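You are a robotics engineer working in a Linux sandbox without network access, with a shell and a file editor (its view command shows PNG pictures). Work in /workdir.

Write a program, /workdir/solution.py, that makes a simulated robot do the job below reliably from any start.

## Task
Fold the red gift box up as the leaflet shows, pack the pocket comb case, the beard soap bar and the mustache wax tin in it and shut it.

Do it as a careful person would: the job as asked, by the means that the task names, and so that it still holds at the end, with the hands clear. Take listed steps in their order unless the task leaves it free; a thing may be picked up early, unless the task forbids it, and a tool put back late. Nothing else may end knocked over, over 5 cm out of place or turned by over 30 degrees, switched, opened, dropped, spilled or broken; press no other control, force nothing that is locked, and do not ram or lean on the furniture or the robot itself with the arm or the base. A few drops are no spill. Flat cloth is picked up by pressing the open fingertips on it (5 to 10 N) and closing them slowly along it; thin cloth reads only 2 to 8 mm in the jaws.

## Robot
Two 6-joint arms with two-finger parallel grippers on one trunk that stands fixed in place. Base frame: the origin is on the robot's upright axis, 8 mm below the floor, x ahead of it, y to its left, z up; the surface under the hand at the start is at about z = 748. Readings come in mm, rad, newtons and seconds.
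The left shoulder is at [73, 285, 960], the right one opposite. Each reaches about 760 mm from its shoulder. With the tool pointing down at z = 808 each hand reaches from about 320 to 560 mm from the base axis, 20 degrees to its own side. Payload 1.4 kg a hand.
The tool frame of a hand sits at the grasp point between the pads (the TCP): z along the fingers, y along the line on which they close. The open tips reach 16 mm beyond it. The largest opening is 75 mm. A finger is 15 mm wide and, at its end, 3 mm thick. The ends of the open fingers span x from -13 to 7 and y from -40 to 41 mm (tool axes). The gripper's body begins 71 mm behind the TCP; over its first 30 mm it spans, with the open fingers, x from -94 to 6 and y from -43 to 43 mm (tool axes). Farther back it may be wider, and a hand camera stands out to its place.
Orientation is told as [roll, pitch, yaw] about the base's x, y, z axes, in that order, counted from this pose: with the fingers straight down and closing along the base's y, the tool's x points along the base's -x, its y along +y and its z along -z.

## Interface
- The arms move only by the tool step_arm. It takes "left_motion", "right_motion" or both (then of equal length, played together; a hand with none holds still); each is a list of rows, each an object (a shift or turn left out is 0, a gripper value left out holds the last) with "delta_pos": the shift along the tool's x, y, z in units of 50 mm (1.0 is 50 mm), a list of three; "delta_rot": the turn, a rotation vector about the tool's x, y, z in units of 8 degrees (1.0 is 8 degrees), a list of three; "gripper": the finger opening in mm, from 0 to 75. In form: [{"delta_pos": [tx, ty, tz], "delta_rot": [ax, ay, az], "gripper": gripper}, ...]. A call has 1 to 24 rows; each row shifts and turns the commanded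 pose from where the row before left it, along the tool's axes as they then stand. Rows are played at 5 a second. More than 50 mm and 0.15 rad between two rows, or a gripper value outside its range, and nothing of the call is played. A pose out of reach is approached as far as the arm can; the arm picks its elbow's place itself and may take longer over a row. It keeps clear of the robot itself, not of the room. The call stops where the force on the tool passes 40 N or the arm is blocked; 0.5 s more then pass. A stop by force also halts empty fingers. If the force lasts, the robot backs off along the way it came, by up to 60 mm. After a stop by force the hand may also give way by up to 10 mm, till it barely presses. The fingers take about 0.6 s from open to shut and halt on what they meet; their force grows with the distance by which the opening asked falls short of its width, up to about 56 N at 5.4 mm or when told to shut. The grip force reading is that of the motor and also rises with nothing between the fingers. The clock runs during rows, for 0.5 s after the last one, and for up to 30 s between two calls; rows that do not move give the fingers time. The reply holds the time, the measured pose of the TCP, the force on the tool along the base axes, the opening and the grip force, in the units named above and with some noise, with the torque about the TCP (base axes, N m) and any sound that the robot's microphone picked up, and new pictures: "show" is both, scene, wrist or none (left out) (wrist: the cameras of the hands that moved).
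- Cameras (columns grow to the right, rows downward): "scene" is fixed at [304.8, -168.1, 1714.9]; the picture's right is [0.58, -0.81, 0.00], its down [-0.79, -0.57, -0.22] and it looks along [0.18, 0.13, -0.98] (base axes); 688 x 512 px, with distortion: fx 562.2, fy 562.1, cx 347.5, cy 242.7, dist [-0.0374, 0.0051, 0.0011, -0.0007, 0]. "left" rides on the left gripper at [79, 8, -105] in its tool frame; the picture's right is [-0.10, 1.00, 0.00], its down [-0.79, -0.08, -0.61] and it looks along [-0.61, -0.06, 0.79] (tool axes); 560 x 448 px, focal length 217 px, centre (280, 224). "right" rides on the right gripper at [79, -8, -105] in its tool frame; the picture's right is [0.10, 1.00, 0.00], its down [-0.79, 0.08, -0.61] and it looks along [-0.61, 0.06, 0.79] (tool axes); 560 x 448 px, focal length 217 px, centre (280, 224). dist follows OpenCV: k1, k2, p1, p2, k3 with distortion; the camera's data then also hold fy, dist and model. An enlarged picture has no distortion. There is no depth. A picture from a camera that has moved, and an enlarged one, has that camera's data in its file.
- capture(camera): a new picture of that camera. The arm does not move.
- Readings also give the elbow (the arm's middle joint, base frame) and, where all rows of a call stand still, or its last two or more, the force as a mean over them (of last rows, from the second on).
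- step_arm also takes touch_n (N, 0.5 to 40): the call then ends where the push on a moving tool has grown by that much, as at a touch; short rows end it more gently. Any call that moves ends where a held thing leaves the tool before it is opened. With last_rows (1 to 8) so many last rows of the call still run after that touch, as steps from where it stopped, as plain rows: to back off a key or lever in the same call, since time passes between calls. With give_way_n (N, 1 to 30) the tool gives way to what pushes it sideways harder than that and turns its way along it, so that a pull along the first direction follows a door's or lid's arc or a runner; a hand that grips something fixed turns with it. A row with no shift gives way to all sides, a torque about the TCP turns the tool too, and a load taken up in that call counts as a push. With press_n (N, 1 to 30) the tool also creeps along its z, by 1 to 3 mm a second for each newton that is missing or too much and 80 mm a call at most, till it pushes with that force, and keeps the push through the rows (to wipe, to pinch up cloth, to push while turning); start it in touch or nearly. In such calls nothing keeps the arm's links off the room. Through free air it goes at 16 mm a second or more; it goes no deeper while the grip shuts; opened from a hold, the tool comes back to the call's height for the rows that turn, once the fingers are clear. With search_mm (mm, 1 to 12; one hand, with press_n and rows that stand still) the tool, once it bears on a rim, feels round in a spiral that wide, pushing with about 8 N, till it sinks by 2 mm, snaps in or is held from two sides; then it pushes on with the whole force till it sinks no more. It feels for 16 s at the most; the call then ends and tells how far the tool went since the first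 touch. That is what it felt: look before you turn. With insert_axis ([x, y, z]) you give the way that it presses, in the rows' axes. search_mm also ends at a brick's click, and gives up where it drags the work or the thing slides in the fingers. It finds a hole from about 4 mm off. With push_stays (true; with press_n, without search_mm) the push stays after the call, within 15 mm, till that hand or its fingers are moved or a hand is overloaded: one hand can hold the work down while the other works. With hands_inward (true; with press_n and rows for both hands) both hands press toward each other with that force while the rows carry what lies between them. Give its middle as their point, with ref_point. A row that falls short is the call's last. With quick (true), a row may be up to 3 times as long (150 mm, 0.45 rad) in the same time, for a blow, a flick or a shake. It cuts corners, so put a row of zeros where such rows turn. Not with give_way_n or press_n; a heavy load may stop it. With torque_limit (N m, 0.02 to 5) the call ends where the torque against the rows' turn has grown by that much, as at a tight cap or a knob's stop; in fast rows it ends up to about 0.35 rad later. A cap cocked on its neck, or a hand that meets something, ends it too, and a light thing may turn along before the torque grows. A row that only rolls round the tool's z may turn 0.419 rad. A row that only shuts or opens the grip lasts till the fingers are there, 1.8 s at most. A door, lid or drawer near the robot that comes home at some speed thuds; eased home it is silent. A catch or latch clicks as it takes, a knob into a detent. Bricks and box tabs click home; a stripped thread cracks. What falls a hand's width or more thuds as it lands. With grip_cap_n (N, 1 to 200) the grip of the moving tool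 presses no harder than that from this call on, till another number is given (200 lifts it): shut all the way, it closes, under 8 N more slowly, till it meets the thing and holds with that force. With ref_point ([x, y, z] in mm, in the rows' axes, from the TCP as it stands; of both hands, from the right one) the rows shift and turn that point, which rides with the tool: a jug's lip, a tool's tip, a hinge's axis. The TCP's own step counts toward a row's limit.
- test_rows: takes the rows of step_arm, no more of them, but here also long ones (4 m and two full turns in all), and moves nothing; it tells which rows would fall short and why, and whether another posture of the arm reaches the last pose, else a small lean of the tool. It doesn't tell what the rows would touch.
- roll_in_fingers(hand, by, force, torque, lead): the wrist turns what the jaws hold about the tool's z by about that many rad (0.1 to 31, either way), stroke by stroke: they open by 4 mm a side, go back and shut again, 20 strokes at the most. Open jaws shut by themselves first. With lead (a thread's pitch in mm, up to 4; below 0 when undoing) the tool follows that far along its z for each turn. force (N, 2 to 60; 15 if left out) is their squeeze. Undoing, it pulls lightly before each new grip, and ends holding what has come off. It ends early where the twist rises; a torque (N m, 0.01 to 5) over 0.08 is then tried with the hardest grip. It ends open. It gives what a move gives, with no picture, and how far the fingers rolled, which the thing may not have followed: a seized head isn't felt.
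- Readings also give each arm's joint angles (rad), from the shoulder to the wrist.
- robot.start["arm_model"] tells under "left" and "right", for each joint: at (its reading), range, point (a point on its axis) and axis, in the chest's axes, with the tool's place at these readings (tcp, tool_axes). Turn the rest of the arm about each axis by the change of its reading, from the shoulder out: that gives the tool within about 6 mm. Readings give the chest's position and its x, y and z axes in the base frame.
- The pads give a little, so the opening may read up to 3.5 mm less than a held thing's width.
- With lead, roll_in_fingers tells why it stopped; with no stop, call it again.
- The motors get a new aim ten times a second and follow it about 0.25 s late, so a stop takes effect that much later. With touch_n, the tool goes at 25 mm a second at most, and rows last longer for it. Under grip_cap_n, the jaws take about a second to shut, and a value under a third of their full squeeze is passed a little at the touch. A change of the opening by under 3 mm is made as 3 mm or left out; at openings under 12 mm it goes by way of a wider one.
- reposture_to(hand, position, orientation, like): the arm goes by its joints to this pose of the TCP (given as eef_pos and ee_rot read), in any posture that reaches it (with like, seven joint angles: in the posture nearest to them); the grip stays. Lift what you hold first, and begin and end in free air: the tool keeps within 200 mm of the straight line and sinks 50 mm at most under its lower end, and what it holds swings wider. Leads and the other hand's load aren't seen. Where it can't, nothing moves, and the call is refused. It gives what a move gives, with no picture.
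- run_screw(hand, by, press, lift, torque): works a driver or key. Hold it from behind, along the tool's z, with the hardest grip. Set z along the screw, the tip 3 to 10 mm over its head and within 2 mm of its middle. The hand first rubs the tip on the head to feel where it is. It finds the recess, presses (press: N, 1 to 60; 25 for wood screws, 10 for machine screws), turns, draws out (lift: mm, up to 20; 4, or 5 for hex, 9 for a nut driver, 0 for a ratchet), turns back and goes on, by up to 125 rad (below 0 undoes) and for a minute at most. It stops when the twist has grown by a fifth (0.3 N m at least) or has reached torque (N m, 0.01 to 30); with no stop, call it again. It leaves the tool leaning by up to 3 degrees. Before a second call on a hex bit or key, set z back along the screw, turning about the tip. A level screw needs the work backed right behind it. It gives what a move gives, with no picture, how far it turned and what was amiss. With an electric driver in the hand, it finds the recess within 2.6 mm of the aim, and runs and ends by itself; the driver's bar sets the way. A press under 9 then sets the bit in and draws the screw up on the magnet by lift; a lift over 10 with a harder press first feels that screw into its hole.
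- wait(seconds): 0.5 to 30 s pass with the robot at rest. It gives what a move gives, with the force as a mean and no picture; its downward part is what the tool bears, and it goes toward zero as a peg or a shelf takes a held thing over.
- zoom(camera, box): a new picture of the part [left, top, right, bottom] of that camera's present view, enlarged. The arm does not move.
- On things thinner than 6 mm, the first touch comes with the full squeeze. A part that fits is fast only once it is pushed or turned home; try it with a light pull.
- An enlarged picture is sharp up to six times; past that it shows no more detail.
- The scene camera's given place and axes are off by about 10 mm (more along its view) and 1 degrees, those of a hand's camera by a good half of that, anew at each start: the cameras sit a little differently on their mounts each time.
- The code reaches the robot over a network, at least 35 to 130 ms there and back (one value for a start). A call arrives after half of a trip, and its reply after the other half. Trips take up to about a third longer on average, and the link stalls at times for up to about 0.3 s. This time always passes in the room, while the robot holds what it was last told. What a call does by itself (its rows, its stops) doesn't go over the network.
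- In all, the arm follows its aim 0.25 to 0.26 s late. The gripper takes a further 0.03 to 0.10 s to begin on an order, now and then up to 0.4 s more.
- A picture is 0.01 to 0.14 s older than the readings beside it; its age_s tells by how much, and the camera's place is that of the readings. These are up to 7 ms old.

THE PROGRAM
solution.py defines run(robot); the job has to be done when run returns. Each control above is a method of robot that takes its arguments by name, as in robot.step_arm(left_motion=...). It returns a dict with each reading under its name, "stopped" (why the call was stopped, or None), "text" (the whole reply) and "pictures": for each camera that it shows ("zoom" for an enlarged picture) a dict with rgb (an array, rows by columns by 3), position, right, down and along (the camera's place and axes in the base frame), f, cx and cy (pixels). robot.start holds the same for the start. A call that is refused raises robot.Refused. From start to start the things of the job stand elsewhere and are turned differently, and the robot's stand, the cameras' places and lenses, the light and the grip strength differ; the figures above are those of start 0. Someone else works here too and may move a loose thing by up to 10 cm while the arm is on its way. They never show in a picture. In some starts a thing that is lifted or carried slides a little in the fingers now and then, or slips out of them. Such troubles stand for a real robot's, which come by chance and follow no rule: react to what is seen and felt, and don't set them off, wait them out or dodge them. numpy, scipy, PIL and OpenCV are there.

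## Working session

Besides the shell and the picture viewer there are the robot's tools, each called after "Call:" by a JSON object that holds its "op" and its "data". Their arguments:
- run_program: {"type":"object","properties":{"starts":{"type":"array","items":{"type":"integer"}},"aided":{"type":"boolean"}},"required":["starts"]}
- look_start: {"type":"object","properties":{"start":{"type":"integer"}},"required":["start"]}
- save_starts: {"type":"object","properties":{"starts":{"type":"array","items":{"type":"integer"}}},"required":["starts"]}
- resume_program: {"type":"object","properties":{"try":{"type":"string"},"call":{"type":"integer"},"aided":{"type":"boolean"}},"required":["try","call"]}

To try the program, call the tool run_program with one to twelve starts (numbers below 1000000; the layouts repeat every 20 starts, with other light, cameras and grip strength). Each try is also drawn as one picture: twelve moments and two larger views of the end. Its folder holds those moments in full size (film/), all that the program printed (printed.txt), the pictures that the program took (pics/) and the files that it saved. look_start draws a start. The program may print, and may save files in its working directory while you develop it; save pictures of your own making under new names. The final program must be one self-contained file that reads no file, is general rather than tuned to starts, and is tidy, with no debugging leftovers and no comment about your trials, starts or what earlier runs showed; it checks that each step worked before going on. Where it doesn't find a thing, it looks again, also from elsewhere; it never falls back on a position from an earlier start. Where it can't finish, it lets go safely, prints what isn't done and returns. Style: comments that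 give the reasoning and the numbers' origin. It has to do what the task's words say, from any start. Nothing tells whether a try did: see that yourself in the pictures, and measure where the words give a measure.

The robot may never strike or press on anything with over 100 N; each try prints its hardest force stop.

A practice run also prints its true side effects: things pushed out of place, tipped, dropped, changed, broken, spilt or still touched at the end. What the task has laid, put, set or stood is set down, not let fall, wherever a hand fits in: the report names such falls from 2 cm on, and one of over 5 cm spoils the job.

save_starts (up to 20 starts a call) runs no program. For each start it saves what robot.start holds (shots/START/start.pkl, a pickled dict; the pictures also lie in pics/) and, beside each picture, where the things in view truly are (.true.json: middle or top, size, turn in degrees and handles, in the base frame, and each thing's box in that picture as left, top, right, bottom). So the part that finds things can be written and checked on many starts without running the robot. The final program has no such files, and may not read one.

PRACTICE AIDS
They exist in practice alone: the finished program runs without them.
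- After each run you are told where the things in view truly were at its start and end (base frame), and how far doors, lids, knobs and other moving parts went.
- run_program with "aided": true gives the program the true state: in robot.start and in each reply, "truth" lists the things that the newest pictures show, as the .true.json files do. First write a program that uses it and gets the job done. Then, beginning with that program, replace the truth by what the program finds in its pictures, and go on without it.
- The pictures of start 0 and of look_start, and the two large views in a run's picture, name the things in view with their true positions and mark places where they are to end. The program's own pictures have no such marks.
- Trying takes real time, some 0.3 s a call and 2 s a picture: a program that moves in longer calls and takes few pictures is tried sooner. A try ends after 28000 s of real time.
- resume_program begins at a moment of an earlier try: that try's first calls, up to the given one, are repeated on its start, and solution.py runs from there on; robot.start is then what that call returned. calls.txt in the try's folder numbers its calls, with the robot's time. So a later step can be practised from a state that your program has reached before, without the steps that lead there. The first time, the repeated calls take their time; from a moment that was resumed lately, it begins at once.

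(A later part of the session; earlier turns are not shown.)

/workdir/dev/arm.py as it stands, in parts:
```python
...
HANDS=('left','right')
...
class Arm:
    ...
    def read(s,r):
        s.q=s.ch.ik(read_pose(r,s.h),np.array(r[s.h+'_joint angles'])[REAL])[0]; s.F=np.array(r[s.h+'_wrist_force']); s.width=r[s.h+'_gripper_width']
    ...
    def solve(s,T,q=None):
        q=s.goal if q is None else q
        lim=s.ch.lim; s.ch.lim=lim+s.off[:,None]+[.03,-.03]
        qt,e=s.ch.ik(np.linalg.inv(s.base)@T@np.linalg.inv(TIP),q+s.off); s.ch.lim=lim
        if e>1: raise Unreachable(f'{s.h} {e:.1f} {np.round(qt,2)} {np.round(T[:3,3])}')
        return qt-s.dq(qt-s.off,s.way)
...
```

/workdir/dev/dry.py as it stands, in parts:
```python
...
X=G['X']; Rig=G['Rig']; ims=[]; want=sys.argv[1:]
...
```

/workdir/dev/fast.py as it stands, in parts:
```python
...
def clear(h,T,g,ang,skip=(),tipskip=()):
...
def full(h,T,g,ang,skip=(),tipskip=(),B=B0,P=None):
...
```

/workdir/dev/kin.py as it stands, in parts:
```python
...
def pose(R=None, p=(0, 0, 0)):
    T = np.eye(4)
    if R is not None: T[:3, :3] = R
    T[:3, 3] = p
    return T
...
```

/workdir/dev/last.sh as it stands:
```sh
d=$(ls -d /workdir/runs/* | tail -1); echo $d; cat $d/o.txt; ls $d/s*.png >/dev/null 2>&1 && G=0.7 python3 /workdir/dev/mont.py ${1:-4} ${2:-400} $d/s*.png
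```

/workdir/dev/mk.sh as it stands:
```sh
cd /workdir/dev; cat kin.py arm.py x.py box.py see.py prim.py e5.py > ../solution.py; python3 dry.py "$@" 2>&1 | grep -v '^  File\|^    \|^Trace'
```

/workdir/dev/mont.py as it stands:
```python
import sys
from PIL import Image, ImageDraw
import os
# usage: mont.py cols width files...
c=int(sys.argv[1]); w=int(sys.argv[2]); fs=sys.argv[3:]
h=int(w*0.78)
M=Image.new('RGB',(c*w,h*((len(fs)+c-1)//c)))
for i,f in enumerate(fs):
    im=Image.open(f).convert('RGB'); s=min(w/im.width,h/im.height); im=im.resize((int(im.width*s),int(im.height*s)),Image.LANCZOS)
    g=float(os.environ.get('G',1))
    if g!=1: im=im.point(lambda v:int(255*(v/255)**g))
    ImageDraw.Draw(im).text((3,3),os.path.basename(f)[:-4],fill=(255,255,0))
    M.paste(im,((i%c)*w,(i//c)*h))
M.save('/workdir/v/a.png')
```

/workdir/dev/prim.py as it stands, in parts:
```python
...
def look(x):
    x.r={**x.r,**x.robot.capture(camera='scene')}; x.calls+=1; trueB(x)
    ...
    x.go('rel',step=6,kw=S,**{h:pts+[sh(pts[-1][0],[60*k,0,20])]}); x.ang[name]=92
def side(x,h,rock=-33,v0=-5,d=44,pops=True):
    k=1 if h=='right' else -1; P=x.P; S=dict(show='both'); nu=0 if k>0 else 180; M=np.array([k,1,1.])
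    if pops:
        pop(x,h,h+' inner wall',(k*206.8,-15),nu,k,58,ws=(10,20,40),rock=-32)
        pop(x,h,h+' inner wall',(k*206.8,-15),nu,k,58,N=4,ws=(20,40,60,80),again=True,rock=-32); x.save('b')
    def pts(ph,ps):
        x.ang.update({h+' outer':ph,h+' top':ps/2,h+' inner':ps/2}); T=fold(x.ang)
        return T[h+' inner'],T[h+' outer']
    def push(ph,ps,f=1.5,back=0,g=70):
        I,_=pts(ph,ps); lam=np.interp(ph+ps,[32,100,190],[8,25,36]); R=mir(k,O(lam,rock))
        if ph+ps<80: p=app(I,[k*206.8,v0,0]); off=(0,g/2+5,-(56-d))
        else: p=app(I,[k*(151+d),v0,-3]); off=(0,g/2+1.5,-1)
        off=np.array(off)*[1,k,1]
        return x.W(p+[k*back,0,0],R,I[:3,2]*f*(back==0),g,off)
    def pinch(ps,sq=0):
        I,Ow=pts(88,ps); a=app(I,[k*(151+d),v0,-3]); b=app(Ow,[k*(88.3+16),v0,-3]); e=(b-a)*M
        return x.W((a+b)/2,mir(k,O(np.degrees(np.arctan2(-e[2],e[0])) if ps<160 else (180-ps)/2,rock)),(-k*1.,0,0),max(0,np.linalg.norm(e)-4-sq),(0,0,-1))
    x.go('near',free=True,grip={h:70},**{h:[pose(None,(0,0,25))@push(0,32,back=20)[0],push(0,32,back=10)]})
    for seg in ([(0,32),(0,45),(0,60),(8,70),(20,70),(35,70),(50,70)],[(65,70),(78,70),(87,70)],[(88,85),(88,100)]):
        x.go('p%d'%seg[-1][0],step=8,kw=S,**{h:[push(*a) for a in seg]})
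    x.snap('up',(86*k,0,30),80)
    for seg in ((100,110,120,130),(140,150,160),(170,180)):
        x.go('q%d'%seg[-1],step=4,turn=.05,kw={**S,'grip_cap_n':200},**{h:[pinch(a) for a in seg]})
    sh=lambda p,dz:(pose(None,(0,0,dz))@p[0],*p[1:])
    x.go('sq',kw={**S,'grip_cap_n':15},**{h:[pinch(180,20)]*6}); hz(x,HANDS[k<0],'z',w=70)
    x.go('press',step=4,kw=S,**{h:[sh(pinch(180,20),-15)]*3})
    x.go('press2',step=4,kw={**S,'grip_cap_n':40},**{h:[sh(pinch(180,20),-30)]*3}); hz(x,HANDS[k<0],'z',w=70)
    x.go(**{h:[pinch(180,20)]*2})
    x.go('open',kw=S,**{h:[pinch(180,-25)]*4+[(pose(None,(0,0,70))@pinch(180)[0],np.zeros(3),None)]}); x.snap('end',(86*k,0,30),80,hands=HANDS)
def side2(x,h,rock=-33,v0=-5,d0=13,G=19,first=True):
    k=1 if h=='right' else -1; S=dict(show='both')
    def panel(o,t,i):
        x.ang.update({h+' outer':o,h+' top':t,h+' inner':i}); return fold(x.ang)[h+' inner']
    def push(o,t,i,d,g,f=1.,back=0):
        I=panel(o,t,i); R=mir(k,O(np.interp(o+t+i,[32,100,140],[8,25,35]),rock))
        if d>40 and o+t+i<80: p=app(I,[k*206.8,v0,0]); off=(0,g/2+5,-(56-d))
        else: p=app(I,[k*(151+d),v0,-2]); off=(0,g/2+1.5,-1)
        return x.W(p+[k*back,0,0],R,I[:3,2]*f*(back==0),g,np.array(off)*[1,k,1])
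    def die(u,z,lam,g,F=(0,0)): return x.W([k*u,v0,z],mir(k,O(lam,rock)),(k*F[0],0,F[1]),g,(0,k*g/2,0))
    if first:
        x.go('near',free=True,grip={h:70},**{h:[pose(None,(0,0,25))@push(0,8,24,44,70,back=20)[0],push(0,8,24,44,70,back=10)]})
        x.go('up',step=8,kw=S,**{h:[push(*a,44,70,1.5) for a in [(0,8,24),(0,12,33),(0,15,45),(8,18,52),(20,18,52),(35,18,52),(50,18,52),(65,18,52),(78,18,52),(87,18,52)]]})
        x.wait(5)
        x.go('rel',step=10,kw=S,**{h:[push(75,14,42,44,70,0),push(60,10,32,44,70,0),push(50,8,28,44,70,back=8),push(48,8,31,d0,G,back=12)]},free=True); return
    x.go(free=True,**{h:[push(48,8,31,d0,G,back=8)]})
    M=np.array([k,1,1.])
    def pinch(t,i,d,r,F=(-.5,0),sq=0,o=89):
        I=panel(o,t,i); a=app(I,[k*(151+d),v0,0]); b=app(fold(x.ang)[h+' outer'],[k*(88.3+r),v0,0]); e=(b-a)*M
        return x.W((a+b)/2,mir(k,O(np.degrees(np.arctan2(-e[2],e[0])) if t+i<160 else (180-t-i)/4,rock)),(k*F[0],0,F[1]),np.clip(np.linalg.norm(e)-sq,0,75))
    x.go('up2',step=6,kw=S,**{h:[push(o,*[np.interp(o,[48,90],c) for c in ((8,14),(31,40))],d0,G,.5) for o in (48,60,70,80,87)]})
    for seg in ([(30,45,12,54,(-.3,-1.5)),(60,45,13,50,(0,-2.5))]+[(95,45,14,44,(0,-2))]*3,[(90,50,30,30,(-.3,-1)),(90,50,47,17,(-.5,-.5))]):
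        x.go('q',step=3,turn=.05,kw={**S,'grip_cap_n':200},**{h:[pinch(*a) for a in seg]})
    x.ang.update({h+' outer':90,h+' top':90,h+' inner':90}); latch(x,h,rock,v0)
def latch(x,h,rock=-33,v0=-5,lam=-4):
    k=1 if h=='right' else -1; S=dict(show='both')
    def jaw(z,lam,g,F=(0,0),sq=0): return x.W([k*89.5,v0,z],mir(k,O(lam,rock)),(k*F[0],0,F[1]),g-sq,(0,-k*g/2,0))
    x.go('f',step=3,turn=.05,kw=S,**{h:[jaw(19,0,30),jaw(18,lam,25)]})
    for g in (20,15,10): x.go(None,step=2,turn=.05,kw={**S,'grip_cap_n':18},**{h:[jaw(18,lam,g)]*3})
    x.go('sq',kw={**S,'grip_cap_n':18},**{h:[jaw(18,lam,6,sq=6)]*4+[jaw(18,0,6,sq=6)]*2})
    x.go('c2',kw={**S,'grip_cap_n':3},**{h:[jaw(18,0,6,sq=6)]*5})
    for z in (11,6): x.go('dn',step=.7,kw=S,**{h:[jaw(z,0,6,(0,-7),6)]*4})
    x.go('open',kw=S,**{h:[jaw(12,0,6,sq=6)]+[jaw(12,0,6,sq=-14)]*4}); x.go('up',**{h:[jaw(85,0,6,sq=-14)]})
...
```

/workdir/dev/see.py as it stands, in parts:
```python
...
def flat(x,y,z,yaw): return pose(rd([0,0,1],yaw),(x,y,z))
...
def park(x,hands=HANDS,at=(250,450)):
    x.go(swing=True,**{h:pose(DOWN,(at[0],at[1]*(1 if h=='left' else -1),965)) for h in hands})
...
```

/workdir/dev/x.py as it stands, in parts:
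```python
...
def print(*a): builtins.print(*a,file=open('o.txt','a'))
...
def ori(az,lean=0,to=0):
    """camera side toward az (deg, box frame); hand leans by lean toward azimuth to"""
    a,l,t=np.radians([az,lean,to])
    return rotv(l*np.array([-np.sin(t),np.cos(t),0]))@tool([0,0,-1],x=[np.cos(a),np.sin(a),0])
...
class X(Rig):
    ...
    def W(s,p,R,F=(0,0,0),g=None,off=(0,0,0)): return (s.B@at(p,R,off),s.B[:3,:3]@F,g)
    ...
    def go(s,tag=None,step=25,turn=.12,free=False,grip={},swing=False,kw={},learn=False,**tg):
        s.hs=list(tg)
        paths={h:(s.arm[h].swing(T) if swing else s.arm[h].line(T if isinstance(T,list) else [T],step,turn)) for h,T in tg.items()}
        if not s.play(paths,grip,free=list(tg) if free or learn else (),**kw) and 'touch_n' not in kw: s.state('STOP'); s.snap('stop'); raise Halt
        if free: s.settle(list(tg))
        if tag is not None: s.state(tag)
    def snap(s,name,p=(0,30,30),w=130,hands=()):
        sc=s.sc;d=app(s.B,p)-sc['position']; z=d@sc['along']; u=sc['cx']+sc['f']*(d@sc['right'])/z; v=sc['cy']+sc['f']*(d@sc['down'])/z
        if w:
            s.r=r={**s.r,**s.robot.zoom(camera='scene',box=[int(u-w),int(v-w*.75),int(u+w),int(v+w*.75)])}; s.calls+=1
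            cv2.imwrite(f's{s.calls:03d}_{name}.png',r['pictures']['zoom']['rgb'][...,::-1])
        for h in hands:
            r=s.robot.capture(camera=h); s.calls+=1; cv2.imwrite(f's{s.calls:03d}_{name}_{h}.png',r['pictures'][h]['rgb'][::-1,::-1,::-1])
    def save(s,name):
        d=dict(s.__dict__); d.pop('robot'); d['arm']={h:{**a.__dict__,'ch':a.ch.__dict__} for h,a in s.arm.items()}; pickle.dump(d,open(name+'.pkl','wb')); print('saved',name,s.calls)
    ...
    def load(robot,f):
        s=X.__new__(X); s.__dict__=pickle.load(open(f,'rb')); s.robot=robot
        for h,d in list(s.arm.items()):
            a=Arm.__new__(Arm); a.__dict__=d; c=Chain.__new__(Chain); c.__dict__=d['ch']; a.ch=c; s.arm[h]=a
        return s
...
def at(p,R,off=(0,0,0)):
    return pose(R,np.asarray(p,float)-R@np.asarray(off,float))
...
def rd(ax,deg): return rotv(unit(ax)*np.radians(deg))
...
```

View /workdir/v/a.png

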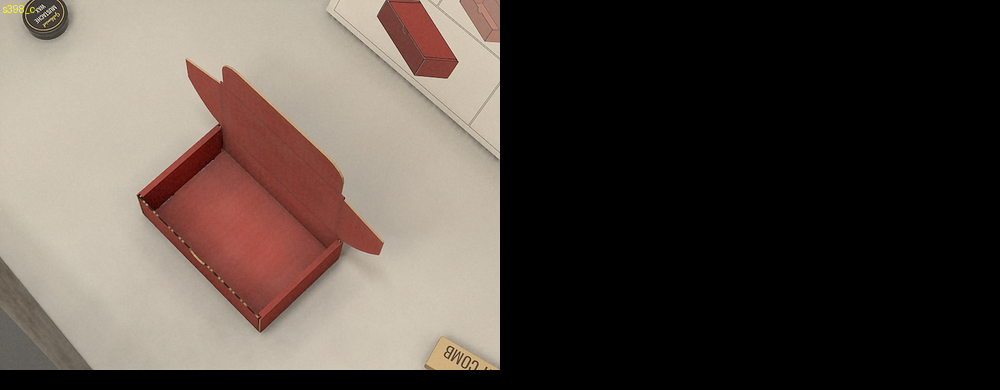

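```bash
cd /workdir && python3 - <<'E'
import json
d=json.load(open('/workdir/shots/2/pics/000_scene.true.json'))
T=d if isinstance(d,list) else d.get('things',d)
for t in T:
    if 'gift' not in t['name'] or 'inside' in t['name']: print(t)
for s in range(20):
    o={}
    for c in ('scene','left','right'):
        d=json.load(open(f'/workdir/shots/{s}/pics/000_{c}.true.json'))
        for t in (d if isinstance(d,list) else d.get('things',d)):
            if t['name'] in('red gift box','pocket comb case','beard soap bar','mustache wax tin'): o[t['name'].split()[1]]=(*[round(a) for a in t['centre'][:2]],round(t['yaw']))
    print(s,sorted(o.items()))
E
cat dev/viz.py | head -40; cat dev/fast.py
```

```text
{'name': 'pocket comb case', 'centre': [451.0, -274.0, 747.0], 'size': [105.0, 34.0, 16.0], 'yaw': 103.0, 'tilt': 0, 'foot_top_z': [739.0, 755.0], 'box': [437, 320, 495, 363]}
{'name': 'red gift box inside', 'top': [298.0, -12.0, 741.0], 'size': [137.0, 86.0], 'yaw': -96.0}
{'name': 'beard soap bar', 'centre': [376.0, -442.0, 749.0], 'size': [72.0, 46.0, 19.0], 'yaw': -41.0, 'tilt': 0, 'foot_top_z': [739.0, 758.0], 'box': [487, 421, 533, 452]}
{'name': 'mustache wax tin', 'centre': [416.0, 338.0, 748.0], 'size': [51.0, 51.0, 18.0], 'yaw': 178.0, 'tilt': 0, 'foot_top_z': [739.0, 757.0]}
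0 [('comb', (626, -272, -112)), ('gift', (396, -114, -63)), ('soap', (349, -385, 56)), ('wax', (573, 156, 122))]
1 [('comb', (489, -337, -169)), ('gift', (290, -95, -98)), ('soap', (489, -420, 154)), ('wax', (392, 210, 49))]
2 [('comb', (451, -274, 103)), ('gift', (294, -11, -96)), ('soap', (376, -442, -41)), ('wax', (416, 338, 178))]
3 [('comb', (342, -272, 20)), ('gift', (444, 45, 85)), ('soap', (234, -167, -73)), ('wax', (283, 230, 34))]
4 [('comb', (558, -299, 145)), ('gift', (353, -10, -66)), ('soap', (425, -281, 122)), ('wax', (389, 324, -144))]
5 [('comb', (344, -309, -39)), ('gift', (305, -30, -110)), ('soap', (491, -230, -38)), ('wax', (349, 317, 9))]
6 [('comb', (551, -173, 141)), ('gift', (292, -52, -46)), ('soap', (529, -365, -5)), ('wax', (248, 356, -156))]
7 [('comb', (513, -251, -8)), ('gift', (339, 69, -112)), ('soap', (342, -277, -62)), ('wax', (469, 218, -138))]
8 [('comb', (557, -470, -111)), ('gift', (429, -61, -110)), ('soap', (263, -482, 108)), ('wax', (470, 219, 149))]
9 [('comb', (534, -263, 2)), ('gift', (417, 44, -138)), ('soap', (413, -228, 131)), ('wax', (418, 331, 18))]
10 [('comb', (451, -203, -157)), ('gift', (346, 60, -110)), ('soap', (345, -346, -72)), ('wax', (405, 336, -1))]
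11 [('comb', (465, -308, -64)), ('gift', (309, -145, -131)), ('soap', (317, -315, 86)), ('wax', (392, 194, 111))]
12 [('comb', (261, -258, -108)), ('gift', (315, -67, -98)), ('soap', (401, -245, 18)), ('wax', (325, 319, -61))]
13 [('comb', (502, -202, 141)), ('gift', (328, 72, -101)), ('soap', (301, -310, 112)), ('wax', (292, 377, 29))]
14 [('comb', (478, -444, 73)), ('gift', (298, -159, -97)), ('soap', (292, -422, 68)), ('wax', (326, 195, -111))]
15 [('comb', (533, -148, 154)), ('gift', (421, 48, 8)), ('soap', (408, -253, -169)), ('wax', (220, 203, 91))]
16 [('comb', (537, -378, -38)), ('gift', (409, -161, -93)), ('soap', (374, -323, -62)), ('wax', (380, 244, -89))]
17 [('comb', (525, -216, 118)), ('gift', (336, 39, -112)), ('soap', (420, -346, 29)), ('wax', (486, 344, 87))]
18 [('comb', (589, -249, 133)), ('gift', (350, -30, -68)), ('soap', (295, -218, -118)), ('wax', (449, 312, 2))]
19 [('comb', (472, -350, 34)), ('gift', (467, -38, -26)), ('soap', (339, -330, -79)), ('wax', (354, 196, -78))]
import sys,pickle,cv2
sys.path.insert(0,'/workdir/dev')
from kin import *
from scipy.spatial import ConvexHull
for f in ('arm','x','box'): exec(open(f'/workdir/dev/{f}.py').read())
del print
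ST=pickle.load(open('/workdir/shots/2/start.pkl','rb'))
ARM={h:Arm(h,ST) for h in HANDS}
SEC=[(0,-7,7,0,3),(30,-33,7,1.2,10),(57,-57,7,2.5,21),(73,-90,7,3,29),(87,-93,7,3,29)]
def cyl(a,b,r):
    d=unit(b-a);e=unit(np.cross(d,[.3,.5,.81]));f=np.cross(d,e)
    return np.array([p+r*(e*np.cos(t)+f*np.sin(t)) for p in (a,b) for t in np.arange(10)*np.pi/5])
def bx(lo,hi): return np.array([[x,y,z] for x in (lo[0],hi[0]) for y in (lo[1],hi[1]) for z in (lo[2],hi[2])],float)
def hand(T,g,h):
    H=[]
    for s in (1,-1):
        for A in zip(SEC,SEC[1:]): H.append(np.array([[x,s*(g/2+y),-d] for d,x0,x1,y0,y1 in A for x in (x0,x1) for y in (y0,y1)],float))
    s=1 if h=='left' else -1
    H+=[bx((-93,-43,-108),(7,43,-87)),cyl(np.array([-43,0,-102.]),np.array([-43,0,-160.]),29),bx((-20,s*8-5,-132),(80,s*8+5,-122)),bx((75,s*9-12,-143),(102,s*9+12,-115))]
    return [app(T,p) for p in H]
def links(h,q):
    T,J,P=ARM[h].ch.fk(q,True);A=J[3:].T; w=app(T,[-44,0,-167.]); d=unit(P[4]-w)
    return [cyl(w-d*32,w+d*85,31),cyl(P[3]-A[3]*38,P[3]+A[3]*38,33),cyl(P[3],w+d*45,28),cyl(P[2],P[3],30),cyl(P[1],P[2],35)]
def panels(B,ang):
    F=fold(ang); return {n:app(B@F[n],[(u,v,z) for u,v in PANELS[n][3] for z in (0,2)]) for n in PANELS}
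def dist(A,Bp):
    x=A[0]-Bp[0]
    for _ in range(60):
        s=A[np.argmin(A@x)]-Bp[np.argmax(Bp@x)]; d=x-s; gap=x@d
        if gap<1e-2*np.linalg.norm(x)*10 or x@x<.25: break
        x=x-min(1,gap/(d@d))*d
    return np.linalg.norm(x)
def mind(As,Bs):
    c=lambda P:(P.mean(0),np.linalg.norm(P-P.mean(0),axis=1).max())
    ca=[c(a) for a in As];cb=[c(b) for b in Bs];best=(1e9,)
    for l,i,j in sorted((np.linalg.norm(a[0]-b[0])-a[1]-b[1],i,j) for i,a in enumerate(ca) for j,b in enumerate(cb)):
        if l>best[0]: break
        best=min(best,(round(float(dist(As[i],Bs[j])),1),i,j))
    return best
def render(objs,c,az,el,sc=1.3,W=520,H=420):
from srch import *
from scipy.spatial import ConvexHull
from functools import lru_cache
def eqs(P):
    return np.unique(np.round(ConvexHull(P).equations,4),axis=0)
@lru_cache(None)
def heq(g,h): return [eqs(P) for P in hand(np.eye(4),g,h)+[cyl(np.array([-44,0,-135.]),np.array([-44,0,-200.]),40)]]
def samp(poly):
    P=np.array(poly,float); out=[np.linspace(a,b,int(np.linalg.norm(b-a)/5)+2) for a,b in zip(P,np.roll(P,-1,0))]
    G=np.mgrid[P[:,0].min():P[:,0].max():7,P[:,1].min():P[:,1].max():7].reshape(2,-1).T
    out.append(G[[cv2.pointPolygonTest(P.astype('f'),tuple(p),False)>0 for p in G]]); o=np.vstack(out); return np.c_[o,np.ones(len(o))]
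SP={n:samp(PANELS[n][3]) for n in PANELS}
def clear(h,T,g,ang,skip=(),tipskip=()):
    F=fold(ang); Ti=np.linalg.inv(T); best=(99,'')
    for n in PANELS:
        if n in skip or n=='base' or F[n][2,2]>.995 and abs(F[n][2,3])<3: continue
        X_=app(Ti@F[n],SP[n])
        for i,E in enumerate(heq(g,h)):
            if n in tipskip and i in (0,4): continue
            best=min(best,(round(float((X_@E[:,:3].T+E[:,3]).max(1).min()-1),1),f'{i}:{n}'))
    return best
def opt(f,x0,sig,n=25,pop=16,seed=0):
    rs=np.random.RandomState(seed); x0=np.array(x0,float); b=f(x0); sig=np.array(sig,float)
    with mp.Pool() as p:
        for i in range(n):
            C=[np.round(x0+sig*rs.randn(len(x0))*(rs.rand(len(x0))<.5)*(1-.7*i/n)) for _ in range(pop)]
            for c,r in zip(C,p.map(f,C)):
                if r[0]>b[0]: x0,b=c,r
    print(x0.astype(int).tolist(),round(b[0],1)); [print('  ',l) for l in b[1]]
def soft(v): return -np.log(np.exp(-np.array(v)/3).sum())*3
def full(h,T,g,ang,skip=(),tipskip=(),B=B0,P=None):
    P,d=parts(h,T,g,B) if P is None else (P,0); cl=clear(h,T,g,ang,skip,tipskip); F=fold(ang)
    for i in (12,13,14):
        a,b=P[i][:10].mean(0),P[i][10:].mean(0); r=np.linalg.norm(P[i][0]-a); L=np.linalg.norm(b-a); e=(b-a)/L
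        for n in ('lid','tuck','left wing','right wing'):
            X_=app(B@F[n],SP[n])-a; t=X_@e; rr=np.linalg.norm(X_-t[:,None]*e,axis=1)-r; tt=np.abs(t-L/2)-L/2
            cl=min(cl,(round(float(np.where((rr>0)&(tt>0),np.hypot(rr,tt),np.maximum(rr,tt)).min()),1),f'{i}:{n}'))
    return P,d,cl
```

```bash
cd /workdir/dev && python3 - <<'E'
import re
s=open('prim.py').read()
a=s.index('def side(x,h'); b=s.index('def side2(')
s=s[:a]+s[b:]
a=s.index("    x.go(free=True,**{h:[push(48,8,31,d0,G,back=8)]})"); b=s.index('def latch(')
s=s[:a]+s[b:]
s+='''ITEMS={'comb':('pocket comb case',(105,34,16)),'soap':('beard soap bar',(72,46,19)),'tin':('mustache wax tin',(51,51,18))}
def item_true(x,n):
    t=[t for t in x.r['truth'] if t['name']==ITEMS[n][0]][0]
    return x.G@flat(*t['centre'][:2],t['foot_top_z'][0],t['yaw'])
def margin(a,T):
    try: q=a.solve(T,a.ch.q0*[1,1,1,1,1,0])
    except Unreachable: return -1
    return np.degrees(np.minimum(q-a.ch.lim[:,0],a.ch.lim[:,1]-q).min())
def raised(T,dz): return pose(None,(0,0,dz))@T
def grasp(x,h,n,I,rocks):
    best=(-1e9,None); a=x.arm[h]
    for turn in (range(0,360,30) if n=='tin' else (0,180)):
        for i,rock in enumerate(rocks):
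            G=pose(ori(0,rock,0),(0,0,4+6*abs(np.sin(np.radians(rock))))); T=I@flat(0,0,0,turn+1e-9)@G
            m=min(margin(a,T),margin(a,raised(T,80)))
            if m>4 and min(m,15)-4*i>best[0]: best=(min(m,15)-4*i,T,G)
    return best[1:]
def pack(x,n):
    h='left' if n=='tin' else 'right'; k=1 if h=='right' else -1; a=x.arm[h]; S=dict(show='both'); L,Wd,H=ITEMS[n][1]
    look(x); I=item_true(x,n); T,G=grasp(x,h,n,I,(28,35) if n=='tin' else (0,10,-10,20,30,40))
    x.go(swing=True,grip={h:70},**{h:raised(T,80)}); x.go(free=True,kw=S,**{h:raised(T,35)})
    x.go(free=True,step=8,**{h:raised(T,8)}); x.go('at',step=2,kw=S,**{h:T})
    x.go('grip',grip={h:0},kw={'grip_cap_n':10,**S},**{h:[T]*6})
    x.go('lift',step=15,kw=S,**{h:raised(T,80)})
    D={'comb':at((k*10,15,2),rd([1,0,0],22),(0,-17,0)),'soap':at((35,8,2),rd([1,0,0],-5),(0,23,0)),'tin':flat(-33,-13,2,270)}[n]
    T=x.B@D@G; U=pose(None,x.B[:3,:3]@[0,-12*(n=='comb'),78])@T
    x.go(swing=True,**{h:pose(None,x.B[:3,:3]@[k*190,-30,0])@U})
    x.go('over',free=True,kw=S,**{h:[pose(None,x.B[:3,:3]@[0,-20,0])@U,U]})
    x.go('low',free=True,step=10,kw=S,**{h:raised(T,10)})
    x.go('dn',step=2,kw=S,**{h:[(T,np.array([0,0,-2.]),None)]*2})
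    off=pose(None,(0,{'comb':1,'soap':-1,'tin':0}[n]*4,0))
    x.go('open',kw={'grip_cap_n':200,**S},**{h:[(T@off,np.zeros(3),Wd+8)]*4})
    x.go('up',step=10,kw=S,**{h:[raised(T@off,25),U@off,pose(None,x.B[:3,:3]@[0,-20,0])@U]}); x.go(**{h:pose(None,x.B[:3,:3]@[k*190,-30,0])@U})
    park(x,[h]); x.snap(n,w=90)
'''
open('prim.py','w').write(s)
E
cat > e5.py <<'E'
def run(robot):
    x=X.load(robot,'/workdir/runs/083_start2/c.pkl'); x.ang.update({'right wing':0,'back':90,'front':90,'lid':0})
    for n in ITEMS: pack(x,n)
    look(x); x.save('a')
E
A=1 sh mk.sh
```

```text
   WARN rows 4 joint (42, 'r6') gap (548.6, 16, 16) body 138 low 61 tip 4
at rows 4 joint (42, 'r6') gap (548.6, 16, 16) body 138 low 61 tip 4
   WARN rows 6 joint (42, 'r6') gap (548.6, 16, 16) body 138 low 61 tip 4
grip rows 6 joint (42, 'r6') gap (548.6, 16, 16) body 138 low 61 tip 4
lift rows 6 joint (41, 'r4') gap (548.2, 16, 16) body 138 low 101 tip 44
over rows 9 joint (44, 'r3') gap (285.3, 8, 12) body 138 low 144 tip 89
low rows 7 joint (55, 'r4') gap (292.0, 8, 12) body 138 low 76 tip 21
dn rows 6 joint (65, 'r4') gap (306.1, 8, 12) body 138 low 66 tip 99
   WARN rows 4 joint (67, 'r4') gap (307.2, 8, 12) body 138 low 72 tip 2
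   HIT (0.8, '2:left inner', 'r', 2, 4) ['run:627', 'pack:622']
open rows 4 joint (67, 'r4') gap (307.2, 8, 12) body 138 low 72 tip 2 r2:left front ear=6 r3:left outer=8 r3:left top=4 r3:left inner=3
up rows 11 joint (54, 'r4') gap (283.0, 8, 12) body 138 low 97 tip 27
   WARN rows 4 joint (57, 'r4') gap (558.3, 16, 16) body 116 low 61 tip 4
at rows 4 joint (57, 'r4') gap (558.3, 16, 16) body 116 low 61 tip 4
   WARN rows 6 joint (58, 'r4') gap (558.3, 16, 16) body 116 low 61 tip 4
grip rows 6 joint (58, 'r4') gap (558.3, 16, 16) body 116 low 61 tip 4
lift rows 6 joint (42, 'r4') gap (558.2, 16, 16) body 127 low 101 tip 44
over rows 9 joint (28, 'r4') gap (327.0, 8, 12) body 138 low 141 tip 86
   HIT (-18.4, '12:tuck', 'r', 6, 7) ['run:627', 'pack:619']
low rows 7 joint (30, 'r4') gap (332.1, 8, 12) body 138 low 73 tip 18 r12:lid=0 r12:tuck=0 r12:left wing=7
dn rows 6 joint (40, 'r4') gap (344.6, 8, 12) body 138 low 63 tip 99 r12:lid=0 r12:tuck=0 r12:left wing=6
   HIT (-21.0, '12:tuck', 'r', 2, 4) ['run:627', 'pack:622']
open rows 4 joint (41, 'r4') gap (346.5, 8, 13) body 138 low 60 tip 5 r12:lid=0 r12:tuck=0 r12:left wing=3
   HIT (-21.0, '12:tuck', 'r', 2, 12) ['run:627', 'pack:623']
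up rows 12 joint (28, 'r4') gap (315.2, 16, 3) body 138 low 85 tip 30
   WARN rows 4 joint (43, 'l3') gap (551.5, 16, 16) body 87 low 54 tip 3
at rows 4 joint (43, 'l3') gap (551.5, 16, 16) body 87 low 54 tip 3
   WARN rows 6 joint (43, 'l3') gap (551.5, 16, 16) body 87 low 54 tip 3
grip rows 6 joint (43, 'l3') gap (551.5, 16, 16) body 87 low 54 tip 3
lift rows 6 joint (43, 'l3') gap (551.2, 16, 16) body 91 low 94 tip 43
over rows 9 joint (38, 'l3') gap (337.2, 11, 16) body 51 low 134 tip 83
low rows 7 joint (62, 'l4') gap (342.8, 11, 16) body 48 low 66 tip 15
dn rows 6 joint (64, 'l3') gap (346.2, 12, 16) body 47 low 56 tip 99
   HIT (-1.7, '2:left inner', 'l', 2, 4) ['run:627', 'pack:622']
open rows 4 joint (64, 'l3') gap (346.2, 12, 16) body 48 low 56 tip 5 l2:front=8 l2:left front ear=1 l2:left outer=2 l2:left top=0 l2:left inner=0
up rows 11 joint (60, 'l4') gap (331.0, 7, 16) body 50 low 81 tip 30
```

```bash
cd /workdir/dev && cat srch.py | head -14; cat > r8.py <<'E'
from fast import *
ang={'back':90,'front':90}
for h in HANDS:
    for n in ('outer','top','inner','front ear','back ear'): ang[h+' '+n]=90
for yaw in (0,-15):
 for lean in (0,5,10):
  for rock in (-10,0,10,20,30,40):
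    G=pose(ori(0,rock,0),(0,0,5)); T=at((35,8,2),rd([0,0,1],yaw+1e-9)@rd([1,0,0],lean+1e-9),(0,23,0))@G
    print(yaw,lean,rock,[full('right',pose(None,(0,0,dz))@T,52,ang,skip=('front',))[2] for dz in (0,30,70)],clear('right',T,52,ang))
E
python3 r8.py
```

```text
from viz import *
exec(open('/workdir/dev/prim.py').read())
import itertools,multiprocessing as mp
B0=BB(385,0)
def parts(h,T,g,B=B0):
    a=ARM[h]; T=B@T; q,e=a.ch.ik(T@np.linalg.inv(TIP),a.ch.q0*[1,1,1,1,1,0])
    m=np.degrees(np.minimum(q-a.ch.lim[:,0],a.ch.lim[:,1]-q)); P=hand(T,g,h)+links(h,q); V=np.vstack(P[:-2])
    return P,dict(jm=m.min() if e<1 else -9,body=np.hypot(np.maximum(V[:,0]-130,0),np.maximum(V[:,2]-830,0)).min()-42,low=min(p[:,2].min() for p in P[6:])-B[2,3])
def ev(h,Ts,g,others,angs_,skip=(),k0=0):
    o=dict(jm=999,body=999,low=999,gap=999,card=999);w=''
    for T in Ts:
        P,d=parts(h,T,g)
        for k in d: o[k]=min(o[k],d[k])
        if o['jm']<5 or o['low']<5: return -99,o,''
0 0 -10 [(-6.1, '12:lid'), (-3.5, '12:tuck'), (8.9, '6:lid')] (-5.8, '2:front')
0 0 0 [(-6.8, '12:tuck'), (-6.6, '12:tuck'), (9.3, '6:left wing')] (-4.4, '1:front')
0 0 10 [(-7.9, '12:tuck'), (-6.9, '12:tuck'), (8.9, '6:tuck')] (-4.7, '1:front')
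0 0 20 [(-8.7, '12:tuck'), (-7.4, '12:tuck'), (9.0, '6:tuck')] (-5.0, '1:front')
0 0 30 [(-10.3, '12:tuck'), (-8.8, '12:tuck'), (9.0, '6:lid')] (-4.6, '2:front')
0 0 40 [(-4.3, '12:tuck'), (-3.5, '12:tuck'), (8.9, '6:lid')] (-7.9, '2:front')
0 5 -10 [(3.0, '2:left inner'), (9.8, '12:tuck'), (12.9, '6:left wing')] (-8.1, '2:front')
0 5 0 [(6.1, '12:tuck'), (6.2, '12:tuck'), (14.4, '6:lid')] (-8.0, '1:front')
0 5 10 [(5.2, '12:tuck'), (6.0, '12:tuck'), (14.1, '6:lid')] (-8.1, '1:front')
0 5 20 [(4.6, '12:tuck'), (6.4, '12:tuck'), (13.9, '6:right wing')] (-8.1, '1:front')
0 5 30 [(2.9, '12:tuck'), (4.7, '12:tuck'), (13.1, '6:right wing')] (-8.2, '1:front')
0 5 40 [(-4.1, '3:right outer'), (8.5, '12:tuck'), (12.6, '6:right wing')] (-8.3, '1:front')
0 10 -10 [(3.0, '2:left inner'), (17.2, '6:left wing'), (17.3, '6:left wing')] (-7.1, '1:front')
0 10 0 [(20.5, '6:left wing'), (20.2, '6:left wing'), (20.9, '6:tuck')] (-7.1, '1:front')
0 10 10 [(20.2, '6:lid'), (19.7, '6:lid'), (19.7, '6:tuck')] (-7.1, '1:front')
0 10 20 [(16.6, '2:right inner'), (19.0, '6:lid'), (19.0, '6:lid')] (-7.1, '1:front')
0 10 30 [(3.2, '3:right inner'), (18.0, '1:right inner'), (17.6, '6:right wing')] (-7.1, '1:front')
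0 10 40 [(-3.6, '3:right outer'), (8.5, '1:right inner'), (16.9, '6:right wing')] (-7.0, '1:front')
-15 0 -10 [(-20.4, '12:lid'), (-17.4, '12:tuck'), (-7.1, '7:lid')] (-7.1, '7:lid')
-15 0 0 [(-15.0, '12:tuck'), (-15.8, '12:tuck'), (-5.5, '7:lid')] (-5.5, '7:lid')
-15 0 10 [(-9.4, '12:tuck'), (-9.7, '12:tuck'), (-2.6, '7:lid')] (-5.4, '1:front')
-15 0 20 [(-4.3, '12:tuck'), (-1.4, '12:tuck'), (0.9, '6:tuck')] (-5.5, '1:front')
-15 0 30 [(0.9, '12:tuck'), (2.8, '6:lid'), (3.1, '6:tuck')] (-6.8, '1:front')
-15 0 40 [(-5.8, '6:right inner'), (4.7, '6:lid'), (5.6, '6:tuck')] (-7.6, '1:front')
-15 5 -10 [(-8.5, '12:left wing'), (-3.2, '7:lid'), (-3.0, '7:lid')] (-4.8, '1:front')
-15 5 0 [(-3.7, '12:tuck'), (-3.7, '12:tuck'), (-0.0, '7:lid')] (-6.3, '1:front')
-15 5 10 [(1.7, '6:lid'), (2.1, '6:lid'), (2.5, '6:tuck')] (-7.6, '1:front')
-15 5 20 [(5.5, '6:lid'), (3.6, '6:lid'), (4.4, '6:tuck')] (-7.8, '1:front')
-15 5 30 [(4.4, '6:right inner'), (7.3, '6:lid'), (6.6, '6:tuck')] (-7.6, '1:front')
-15 5 40 [(-5.6, '6:right inner'), (11.1, '6:tuck'), (12.7, '6:tuck')] (-7.7, '1:front')
-15 10 -10 [(-4.8, '3:left inner'), (0.7, '7:lid'), (1.1, '7:lid')] (-7.2, '2:front')
-15 10 0 [(2.8, '6:lid'), (4.4, '6:lid'), (2.8, '6:lid')] (-7.8, '2:front')
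-15 10 10 [(6.0, '6:lid'), (6.5, '6:lid'), (6.4, '6:tuck')] (-7.5, '1:front')
-15 10 20 [(8.9, '6:lid'), (9.1, '6:lid'), (9.0, '6:tuck')] (-7.9, '1:front')
-15 10 30 [(6.6, '5:right inner'), (14.0, '6:tuck'), (16.1, '6:tuck')] (-7.9, '1:front')
-15 10 40 [(-3.6, '6:right inner'), (14.0, '5:right inner'), (24.2, '7:tuck')] (-6.5, '1:front')
```

```bash
cd /workdir/dev && cat > r8.py <<'E'
from fast import *
ang={'back':90,'front':90}
for h in HANDS:
    for n in ('outer','top','inner','front ear','back ear'): ang[h+' '+n]=90
def t(h,D,rock,g):
    T=D@pose(ori(0,rock,0),(0,0,5)); r=[full(h,pose(None,(0,0,dz))@T,g,ang) for dz in (0,30,70)]
    return rock,min(a[2] for a in r),round(min(a[1]['jm'] for a in r))
for lean in (10,14):
  for v in (-17,-13): print('comb',lean,v,[t('right',at((u,v,2),rd([1,0,0],lean),(0,-17,0)),r,42) for r,u in ((0,20),(10,10),(20,5),(30,0),(40,0))])
for lean in (20,25):
  for v in (0,4): print('soap',lean,v,[t('right',at((33,v,2),rd([1,0,0],lean),(0,-23,0)),r,52) for r in (0,10,20,30,40)])
for lean in (10,15):
  print('tin',lean,[t('left',at((-63,20,2),rd([0,1,0],lean)@rd([0,0,1],270),(0,-25,0)),r,59) for r in (25,30,35,40)])
for lean in (5,10,15): print('shove',lean,[t('right',flat(8,v,4,0)@pose(rd([1,0,0],lean)),20,0) for v in (32,10,-4)])
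E
python3 r8.py
```

```text
comb 10 -17 [(0, (2.1, '2:front'), 39), (10, (1.3, '2:front'), 50), (20, (-0.1, '2:front'), 61), (30, (-2.9, '2:front'), 61), (40, (-4.2, '3:front'), 54)]
comb 10 -13 [(0, (5.3, '12:tuck'), 39), (10, (4.2, '2:front'), 49), (20, (2.4, '2:front'), 60), (30, (0.1, '2:front'), 62), (40, (-1.4, '3:front'), 55)]
comb 14 -17 [(0, (-2.7, '2:front'), 44), (10, (-3.4, '2:front'), 55), (20, (-4.9, '2:front'), 64), (30, (-5.8, '2:front'), 57), (40, (-6.4, '2:front'), 50)]
comb 14 -13 [(0, (0.4, '2:front'), 44), (10, (-0.4, '2:front'), 54), (20, (-1.8, '2:front'), 65), (30, (-3.7, '2:front'), 58), (40, (-5.9, '3:front'), 51)]
soap 20 0 [(0, (2.8, '2:front'), 51), (10, (1.7, '2:front'), 62), (20, (0.1, '2:front'), 58), (30, (0.2, '2:front'), 51), (40, (-7.9, '3:right inner'), 46)]
soap 20 4 [(0, (3.4, '7:lid'), 51), (10, (2.9, '7:lid'), 62), (20, (1.5, '6:tuck'), 59), (30, (0.3, '6:lid'), 52), (40, (-7.8, '3:right inner'), 47)]
soap 25 0 [(0, (-4.1, '2:front'), 57), (10, (-4.1, '2:front'), 62), (20, (-3.9, '2:front'), 53), (30, (-6.1, '3:front'), 46), (40, (-6.6, '3:right inner'), 41)]
soap 25 4 [(0, (-1.6, '2:front'), 57), (10, (-1.8, '2:front'), 63), (20, (-2.5, '3:front'), 54), (30, (-2.5, '3:front'), 47), (40, (-7.9, '3:right inner'), 42)]
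tin 10 [(25, (-9.5, '8:lid'), 49), (30, (-5.3, '3:lid'), 56), (35, (0.5, '6:lid'), 57), (40, (-0.9, '2:left inner'), 53)]
tin 15 [(25, (-9.6, '8:lid'), 43), (30, (-5.5, '3:lid'), 50), (35, (0.5, '2:lid'), 53), (40, (3.3, '2:left inner'), 50)]Traceback (most recent call last):
  File "/workdir/dev/r8.py", line 14, in <module>
    for lean in (5,10,15): print('shove',lean,[t('right',flat(8,v,4,0)@pose(rd([1,0,0],lean)),20,0) for v in (32,10,-4)])
                                                         ^^^^
NameError: name 'flat' is not defined. Did you mean: 'float'?
```

```bash
cd /workdir/dev && python3 - <<'E'
s=open('prim.py').read()
a=s.index("    D={'comb':at(")
s=s[:a]+'''    D={'comb':at((12,-12,2),rd([1,0,0],9),(0,-17,0)),'soap':at((33,2,2),rd([1,0,0],19),(0,-23,0)),'tin':at((-62,17,2),rd([0,1,0],13)@rd([0,0,1],270),(0,-25,0))}[n]
    T=x.B@D@G; sh=lambda u,v,z:pose(None,x.B[:3,:3]@[u,v,z])@T
    x.go(swing=True,**{h:sh(k*170,-40,78)})
    x.go('over',free=True,kw=S,**{h:[sh(0,-30,78),sh(0,-4,70)]})
    x.go('low',free=True,step=10,kw=S,**{h:sh(0,0,12)})
    x.go('dn',step=2,kw=S,**{h:[(T,np.array([0,0,-2.]),None)]*2})
    x.go('open',kw={'grip_cap_n':200,**S},**{h:[(T,np.zeros(3),Wd+7)]*4})
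    x.go('up',step=10,kw=S,**{h:[sh(0,0,28)]})
    if n=='comb':
        Q=lambda v,z:x.W((10,v,z),rd([1,0,0],14)@ori(0,15,0),g=0)
        x.go(free=True,grip={h:0},step=8,**{h:[Q(20,32)]*3+[Q(35,30),Q(35,10)]})
        x.go('shove',step=5,kw=S,**{h:[Q(-4,10),Q(2,10),Q(5,40)]})
    x.go(grip={h:0},**{h:[sh(0,-4,70),sh(0,-30,78),sh(k*170,-40,78)]})
    park(x,[h]); x.snap(n,w=90)
'''
s=s.replace("(28,35) if n=='tin'","(37,) if n=='tin'").replace("(0,10,-10,20,30,40)","(10,0,20,30,40)")
open('prim.py','w').write(s)
E
sh mk.sh
```

```text
   WARN rows 4 joint (38, 'r6') gap (546.8, 16, 16) body 138 low 60 tip 4
   WARN rows 6 joint (38, 'r6') gap (546.8, 16, 16) body 138 low 60 tip 4
   HIT (2.1, '12:tuck', 'r', 5, 6) ['run:631', 'pack:619']
   HIT (2.3, '12:tuck', 'r', 2, 4) ['run:631', 'pack:621']
   HIT (-9.0, '12:tuck', 'r', 8, 10) ['run:631', 'pack:625']
   HIT (3.1, '12:tuck', 'r', 2, 17) ['run:631', 'pack:626']
   WARN rows 4 joint (55, 'r3') gap (557.8, 16, 16) body 100 low 60 tip 4
   WARN rows 6 joint (55, 'r3') gap (557.8, 16, 16) body 100 low 60 tip 4
   WARN rows 4 joint (66, 'r3') gap (357.6, 16, 8) body 138 low 76 tip 3
   HIT (2.9, '3:front', 'r', 2, 4) ['run:631', 'pack:621']
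   HIT (3.1, '6:lid', 'r', 2, 3) ['run:631', 'pack:622']
   WARN rows 4 joint (33, 'l3') gap (552.1, 16, 16) body 76 low 38 tip 3
   WARN rows 6 joint (33, 'l3') gap (552.1, 16, 16) body 76 low 38 tip 3
   HIT (3.0, '2:lid', 'l', 5, 6) ['run:631', 'pack:619']
   WARN rows 4 joint (52, 'l5') gap (318.2, 13, 16) body 67 low 33 tip -8
   HIT (2.9, '2:lid', 'l', 2, 4) ['run:631', 'pack:621']
   HIT (2.9, '2:lid', 'l', 2, 3) ['run:631', 'pack:622']
```

```bash
cd /workdir/dev && sed -i "s/at((-62,17,2),rd(\[0,1,0\],13)@rd(\[0,0,1\],270),(0,-25,0))/at((-12,17,2),rd([0,1,0],13)@rd([0,0,1],270),(0,25,0))/; s/rd(\[1,0,0\],14)@ori(0,15,0)/rd([1,0,0],np.interp(v,[0,35],[12,22]))@ori(0,15,0)/; s/at((12,-12,2),rd(\[1,0,0\],9)/at((12,-12,2),rd([1,0,0],10)/" prim.py && sh mk.sh | grep -v WARN
```

```text
   HIT (2.9, '3:front', 'r', 2, 4) ['run:631', 'pack:621']
   HIT (3.1, '6:lid', 'r', 2, 3) ['run:631', 'pack:622']
   HIT (2.9, '2:lid', 'l', 5, 6) ['run:631', 'pack:619']
   HIT (3.2, '6:lid', 'l', 2, 4) ['run:631', 'pack:621']
   HIT (3.2, '2:tuck', 'l', 2, 3) ['run:631', 'pack:622']
```

Call:
{"op": "resume_program", "data": {"try": "083_start2", "call": 397, "aided": true}}

```text
start 2: the program ran to its end; ended at 852 s after 91 calls; force stops 0; side effects: none; picture: runs/084_start2/film.png
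truly, at the start (base frame, mm): red gift box middle [294.0, -11.0, 740.0], turned -96.0 degrees; pocket comb case middle [451.0, -274.0, 747.0], turned 103.0 degrees; red gift box inside top [298.0, -12.0, 741.0], turned -96.0 degrees; beard soap bar middle [376.0, -442.0, 749.0], turned -41.0 degrees; mustache wax tin middle [416.0, 338.0, 748.0], turned 178.0 degrees; red gift box front wall middle [210.0, -2.0, 740.0], turned to 0.0 degrees (shut 90.0, open 0.0); red gift box left outer wall middle [306.0, 106.0, 740.0], turned to -0.0 degrees (shut 90.0, open 0.0); red gift box left front ear middle [223.0, 107.0, 740.0], turned to -0.0 degrees (shut 90.0, open 0.0); red gift box left wall top middle [310.0, 137.0, 740.0], turned to 0.0 degrees (shut 90.0, open 0.0); red gift box right wall top middle [279.0, -159.0, 740.0], turned to 0.0 degrees (shut 90.0, open 0.0); red gift box right inner wall middle [276.0, -190.0, 740.0], turned to 0.0 degrees (shut 90.0, open 0.0); red gift box back wall middle [379.0, -20.0, 740.0], turned to -0.0 degrees (shut 90.0, open 0.0); red gift box right outer wall middle [282.0, -128.0, 740.0], turned to -0.0 degrees (shut 90.0, open 0.0); red gift box left back ear middle [389.0, 90.0, 740.0], turned to 0.0 degrees (shut 90.0, open 0.0); red gift box left inner wall middle [313.0, 167.0, 740.0], turned to 0.0 degrees (shut 90.0, open 0.0); red gift box right back ear middle [366.0, -130.0, 740.0], turned to 0.0 degrees (shut 90.0, open 0.0)
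truly, at the end (base frame, mm): red gift box middle [383.0, 4.0, 740.0], turned -93.0 degrees; pocket comb case middle [448.0, -275.0, 747.0], turned 103.0 degrees; red gift box inside top [387.0, 4.0, 741.0], turned -93.0 degrees; beard soap bar middle [404.0, -34.0, 751.0], turned 87.0 degrees; mustache wax tin middle [399.0, 44.0, 750.0], turned 178.0 degrees; red gift box right lid wing middle [437.0, -100.0, 855.0], turned to -2.2 degrees (shut 90.0, open 0.0); red gift box left lid wing middle [446.0, 103.0, 855.0], turned to 0.1 degrees (shut 90.0, open 0.0); red gift box left wall top middle [387.0, 90.0, 798.0], turned to 95.5 degrees (shut 90.0, open 0.0); red gift box right wall top middle [378.0, -82.0, 798.0], turned to 91.2 degrees (shut 90.0, open 0.0); red gift box left front ear middle [356.0, 92.0, 768.0], turned to 89.5 degrees (shut 90.0, open 0.0); red gift box left outer wall middle [387.0, 93.0, 770.0], turned to 89.6 degrees (shut 90.0, open 0.0); red gift box right outer wall middle [378.0, -84.0, 770.0], turned to 89.5 degrees (shut 90.0, open 0.0); red gift box left inner wall middle [387.0, 88.0, 769.0], turned to 84.1 degrees (shut 90.0, open 0.0); red gift box right inner wall middle [378.0, -79.0, 770.0], turned to 88.1 degrees (shut 90.0, open 0.0)
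truly, parts that move: red gift box front wall turns from 90 (shut) to 0 (open) degrees: 0 at the start, 0 to 89.4 on the way, 89.4 at the end; red gift box left outer wall turns from 90 (shut) to 0 (open) degrees: -0 at the start, -0 to 90.4 on the way, 89.6 at the end; red gift box left front ear turns from 90 (shut) to 0 (open) degrees: -0 at the start, -0 to 90.1 on the way, 89.5 at the end; red gift box left wall top turns from 90 (shut) to 0 (open) degrees: 0 at the start, 0 to 96.3 on the way, 95.5 at the end; red gift box right wall top turns from 90 (shut) to 0 (open) degrees: 0 at the start, 0 to 93.7 on the way, 91.2 at the end; red gift box right inner wall turns from 90 (shut) to 0 (open) degrees: 0 at the start, 0 to 100.9 on the way, 88.1 at the end; red gift box back wall turns from 90 (shut) to 0 (open) degrees: -0 at the start, -0 to 89.4 on the way, 89.4 at the end; red gift box right outer wall turns from 90 (shut) to 0 (open) degrees: -0 at the start, -0 to 90.5 on the way, 89.5 at the end
```

```bash
cd /workdir && sh dev/last.sh 3 400 | cut -c1-75
```

```text
/workdir/runs/084_start2
405 at R[272.7  68.7   6.9] g70 F[-1  0  1] box[0 0 1] y-91 t0 Rbe=90 Rfe=9
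406 grip R[272.5  69.1   6.4] g46 F[ 1 -1  1] box[0 0 1] y-91 t0 Rbe=90 Rfe
407 lift R[273.7  66.8  86.2] g16 F[ 0  0 -2] box[0 0 1] y-91 t0 Rbe=90 Rfe
413 over R[ 9.3 -2.8 79.4] g0 F[0 2 0] box[0 0 1] y-91 t0 Liw=84 Lwt=96 Rbe
415 low R[ 9.8  2.6 22.8] g0 F[0 1 0] box[0 0 1] y-91 t0 Liw=84 Low=90 Lwt=
416 dn R[16.7 -0.9  4.3] g0 F[0 0 0] box[0 0 1] y-91 t0 Lbe=90 Lfe=90 Liw=8
417 open R[13.5  8.2  8.3] g41 F[ 0 -1  0] box[-3 -6  1] y-93 t0 Liw=84 Low
418 up R[14.7  4.  38. ] g41 F[1 0 0] box[-2 -6  1] y-93 t0 Liw=84 Low=90 L
424 shove R[ 9.6  3.7 38.2] g0 F[-1  1  0] box[-2 -6  1] y-93 t0 Liw=84 Low
440 at R[444.1  13.6   4.7] g70 F[0 1 0] box[0 0 1] y-93 t0 Lfe=90 Liw=84 L
441 grip R[443.5  13.9   4.4] g46 F[0 0 1] box[0 0 1] y-93 t0 Lfe=90 Liw=84
442 lift R[443.1  12.3  82.5] g46 F[ 1  0 -1] box[0 0 1] y-93 t0 Lfe=90 Liw
449 over R[30.6 14.8 83.3] g46 F[ 2 -1  0] box[0 0 1] y-93 t0 Lwt=96 Rbe=90
452 low R[33.6 23.3 26. ] g46 F[ 0  0 -1] box[0 0 1] y-93 t0 Lbe=90 Liw=84 
453 dn R[36.6 20.5 12.9] g46 F[ 0 -1  4] box[-1  0  1] y-93 t0 Lbe=90 Liw=8
454 open R[34.1 22.9 13.3] g53 F[0 0 1] box[-1  0  1] y-93 t0 Lbe=90 Liw=84
455 up R[33.3 23.3 41.4] g53 F[ 0  0 -1] box[-1  0  1] y-93 t0 Liw=84 Lwt=9
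469 at L[-336.    16.8    8.8] g70 F[0 0 1] box[0 0 1] y-93 t0 Lbe=90 Lfe=9
470 grip L[-336.4   15.9    7.4] g50 F[1 0 0] box[0 0 1] y-93 t0 Lbe=90 Lfe
471 lift L[-331.9   15.    88. ] g50 F[ 0  0 -2] box[0 0 1] y-93 t0 Lbe=90 
476 over L[-32.4  11.3  84.6] g50 F[ 0 -1 -1] box[0 0 1] y-93 t0 Lbe=90 Lfe
481 low L[-38.3  16.   26.6] g50 F[ 0  1 -1] box[0 0 1] y-93 t0 Lbe=90 Lfe=
482 dn L[-38.6  13.4  14.5] g50 F[-1 -1  6] box[0 0 1] y-93 t0 Lbe=90 Lfe=9
483 open L[-37.3  14.7  13.4] g58 F[-1 -3  2] box[0 0 1] y-93 t0 Lbe=90 Lfe
484 up L[-34.1  16.7  39.1] g58 F[ 0  1 -1] box[0 0 1] y-93 t0 Lbe=90 Lfe=9
saved a 488
```

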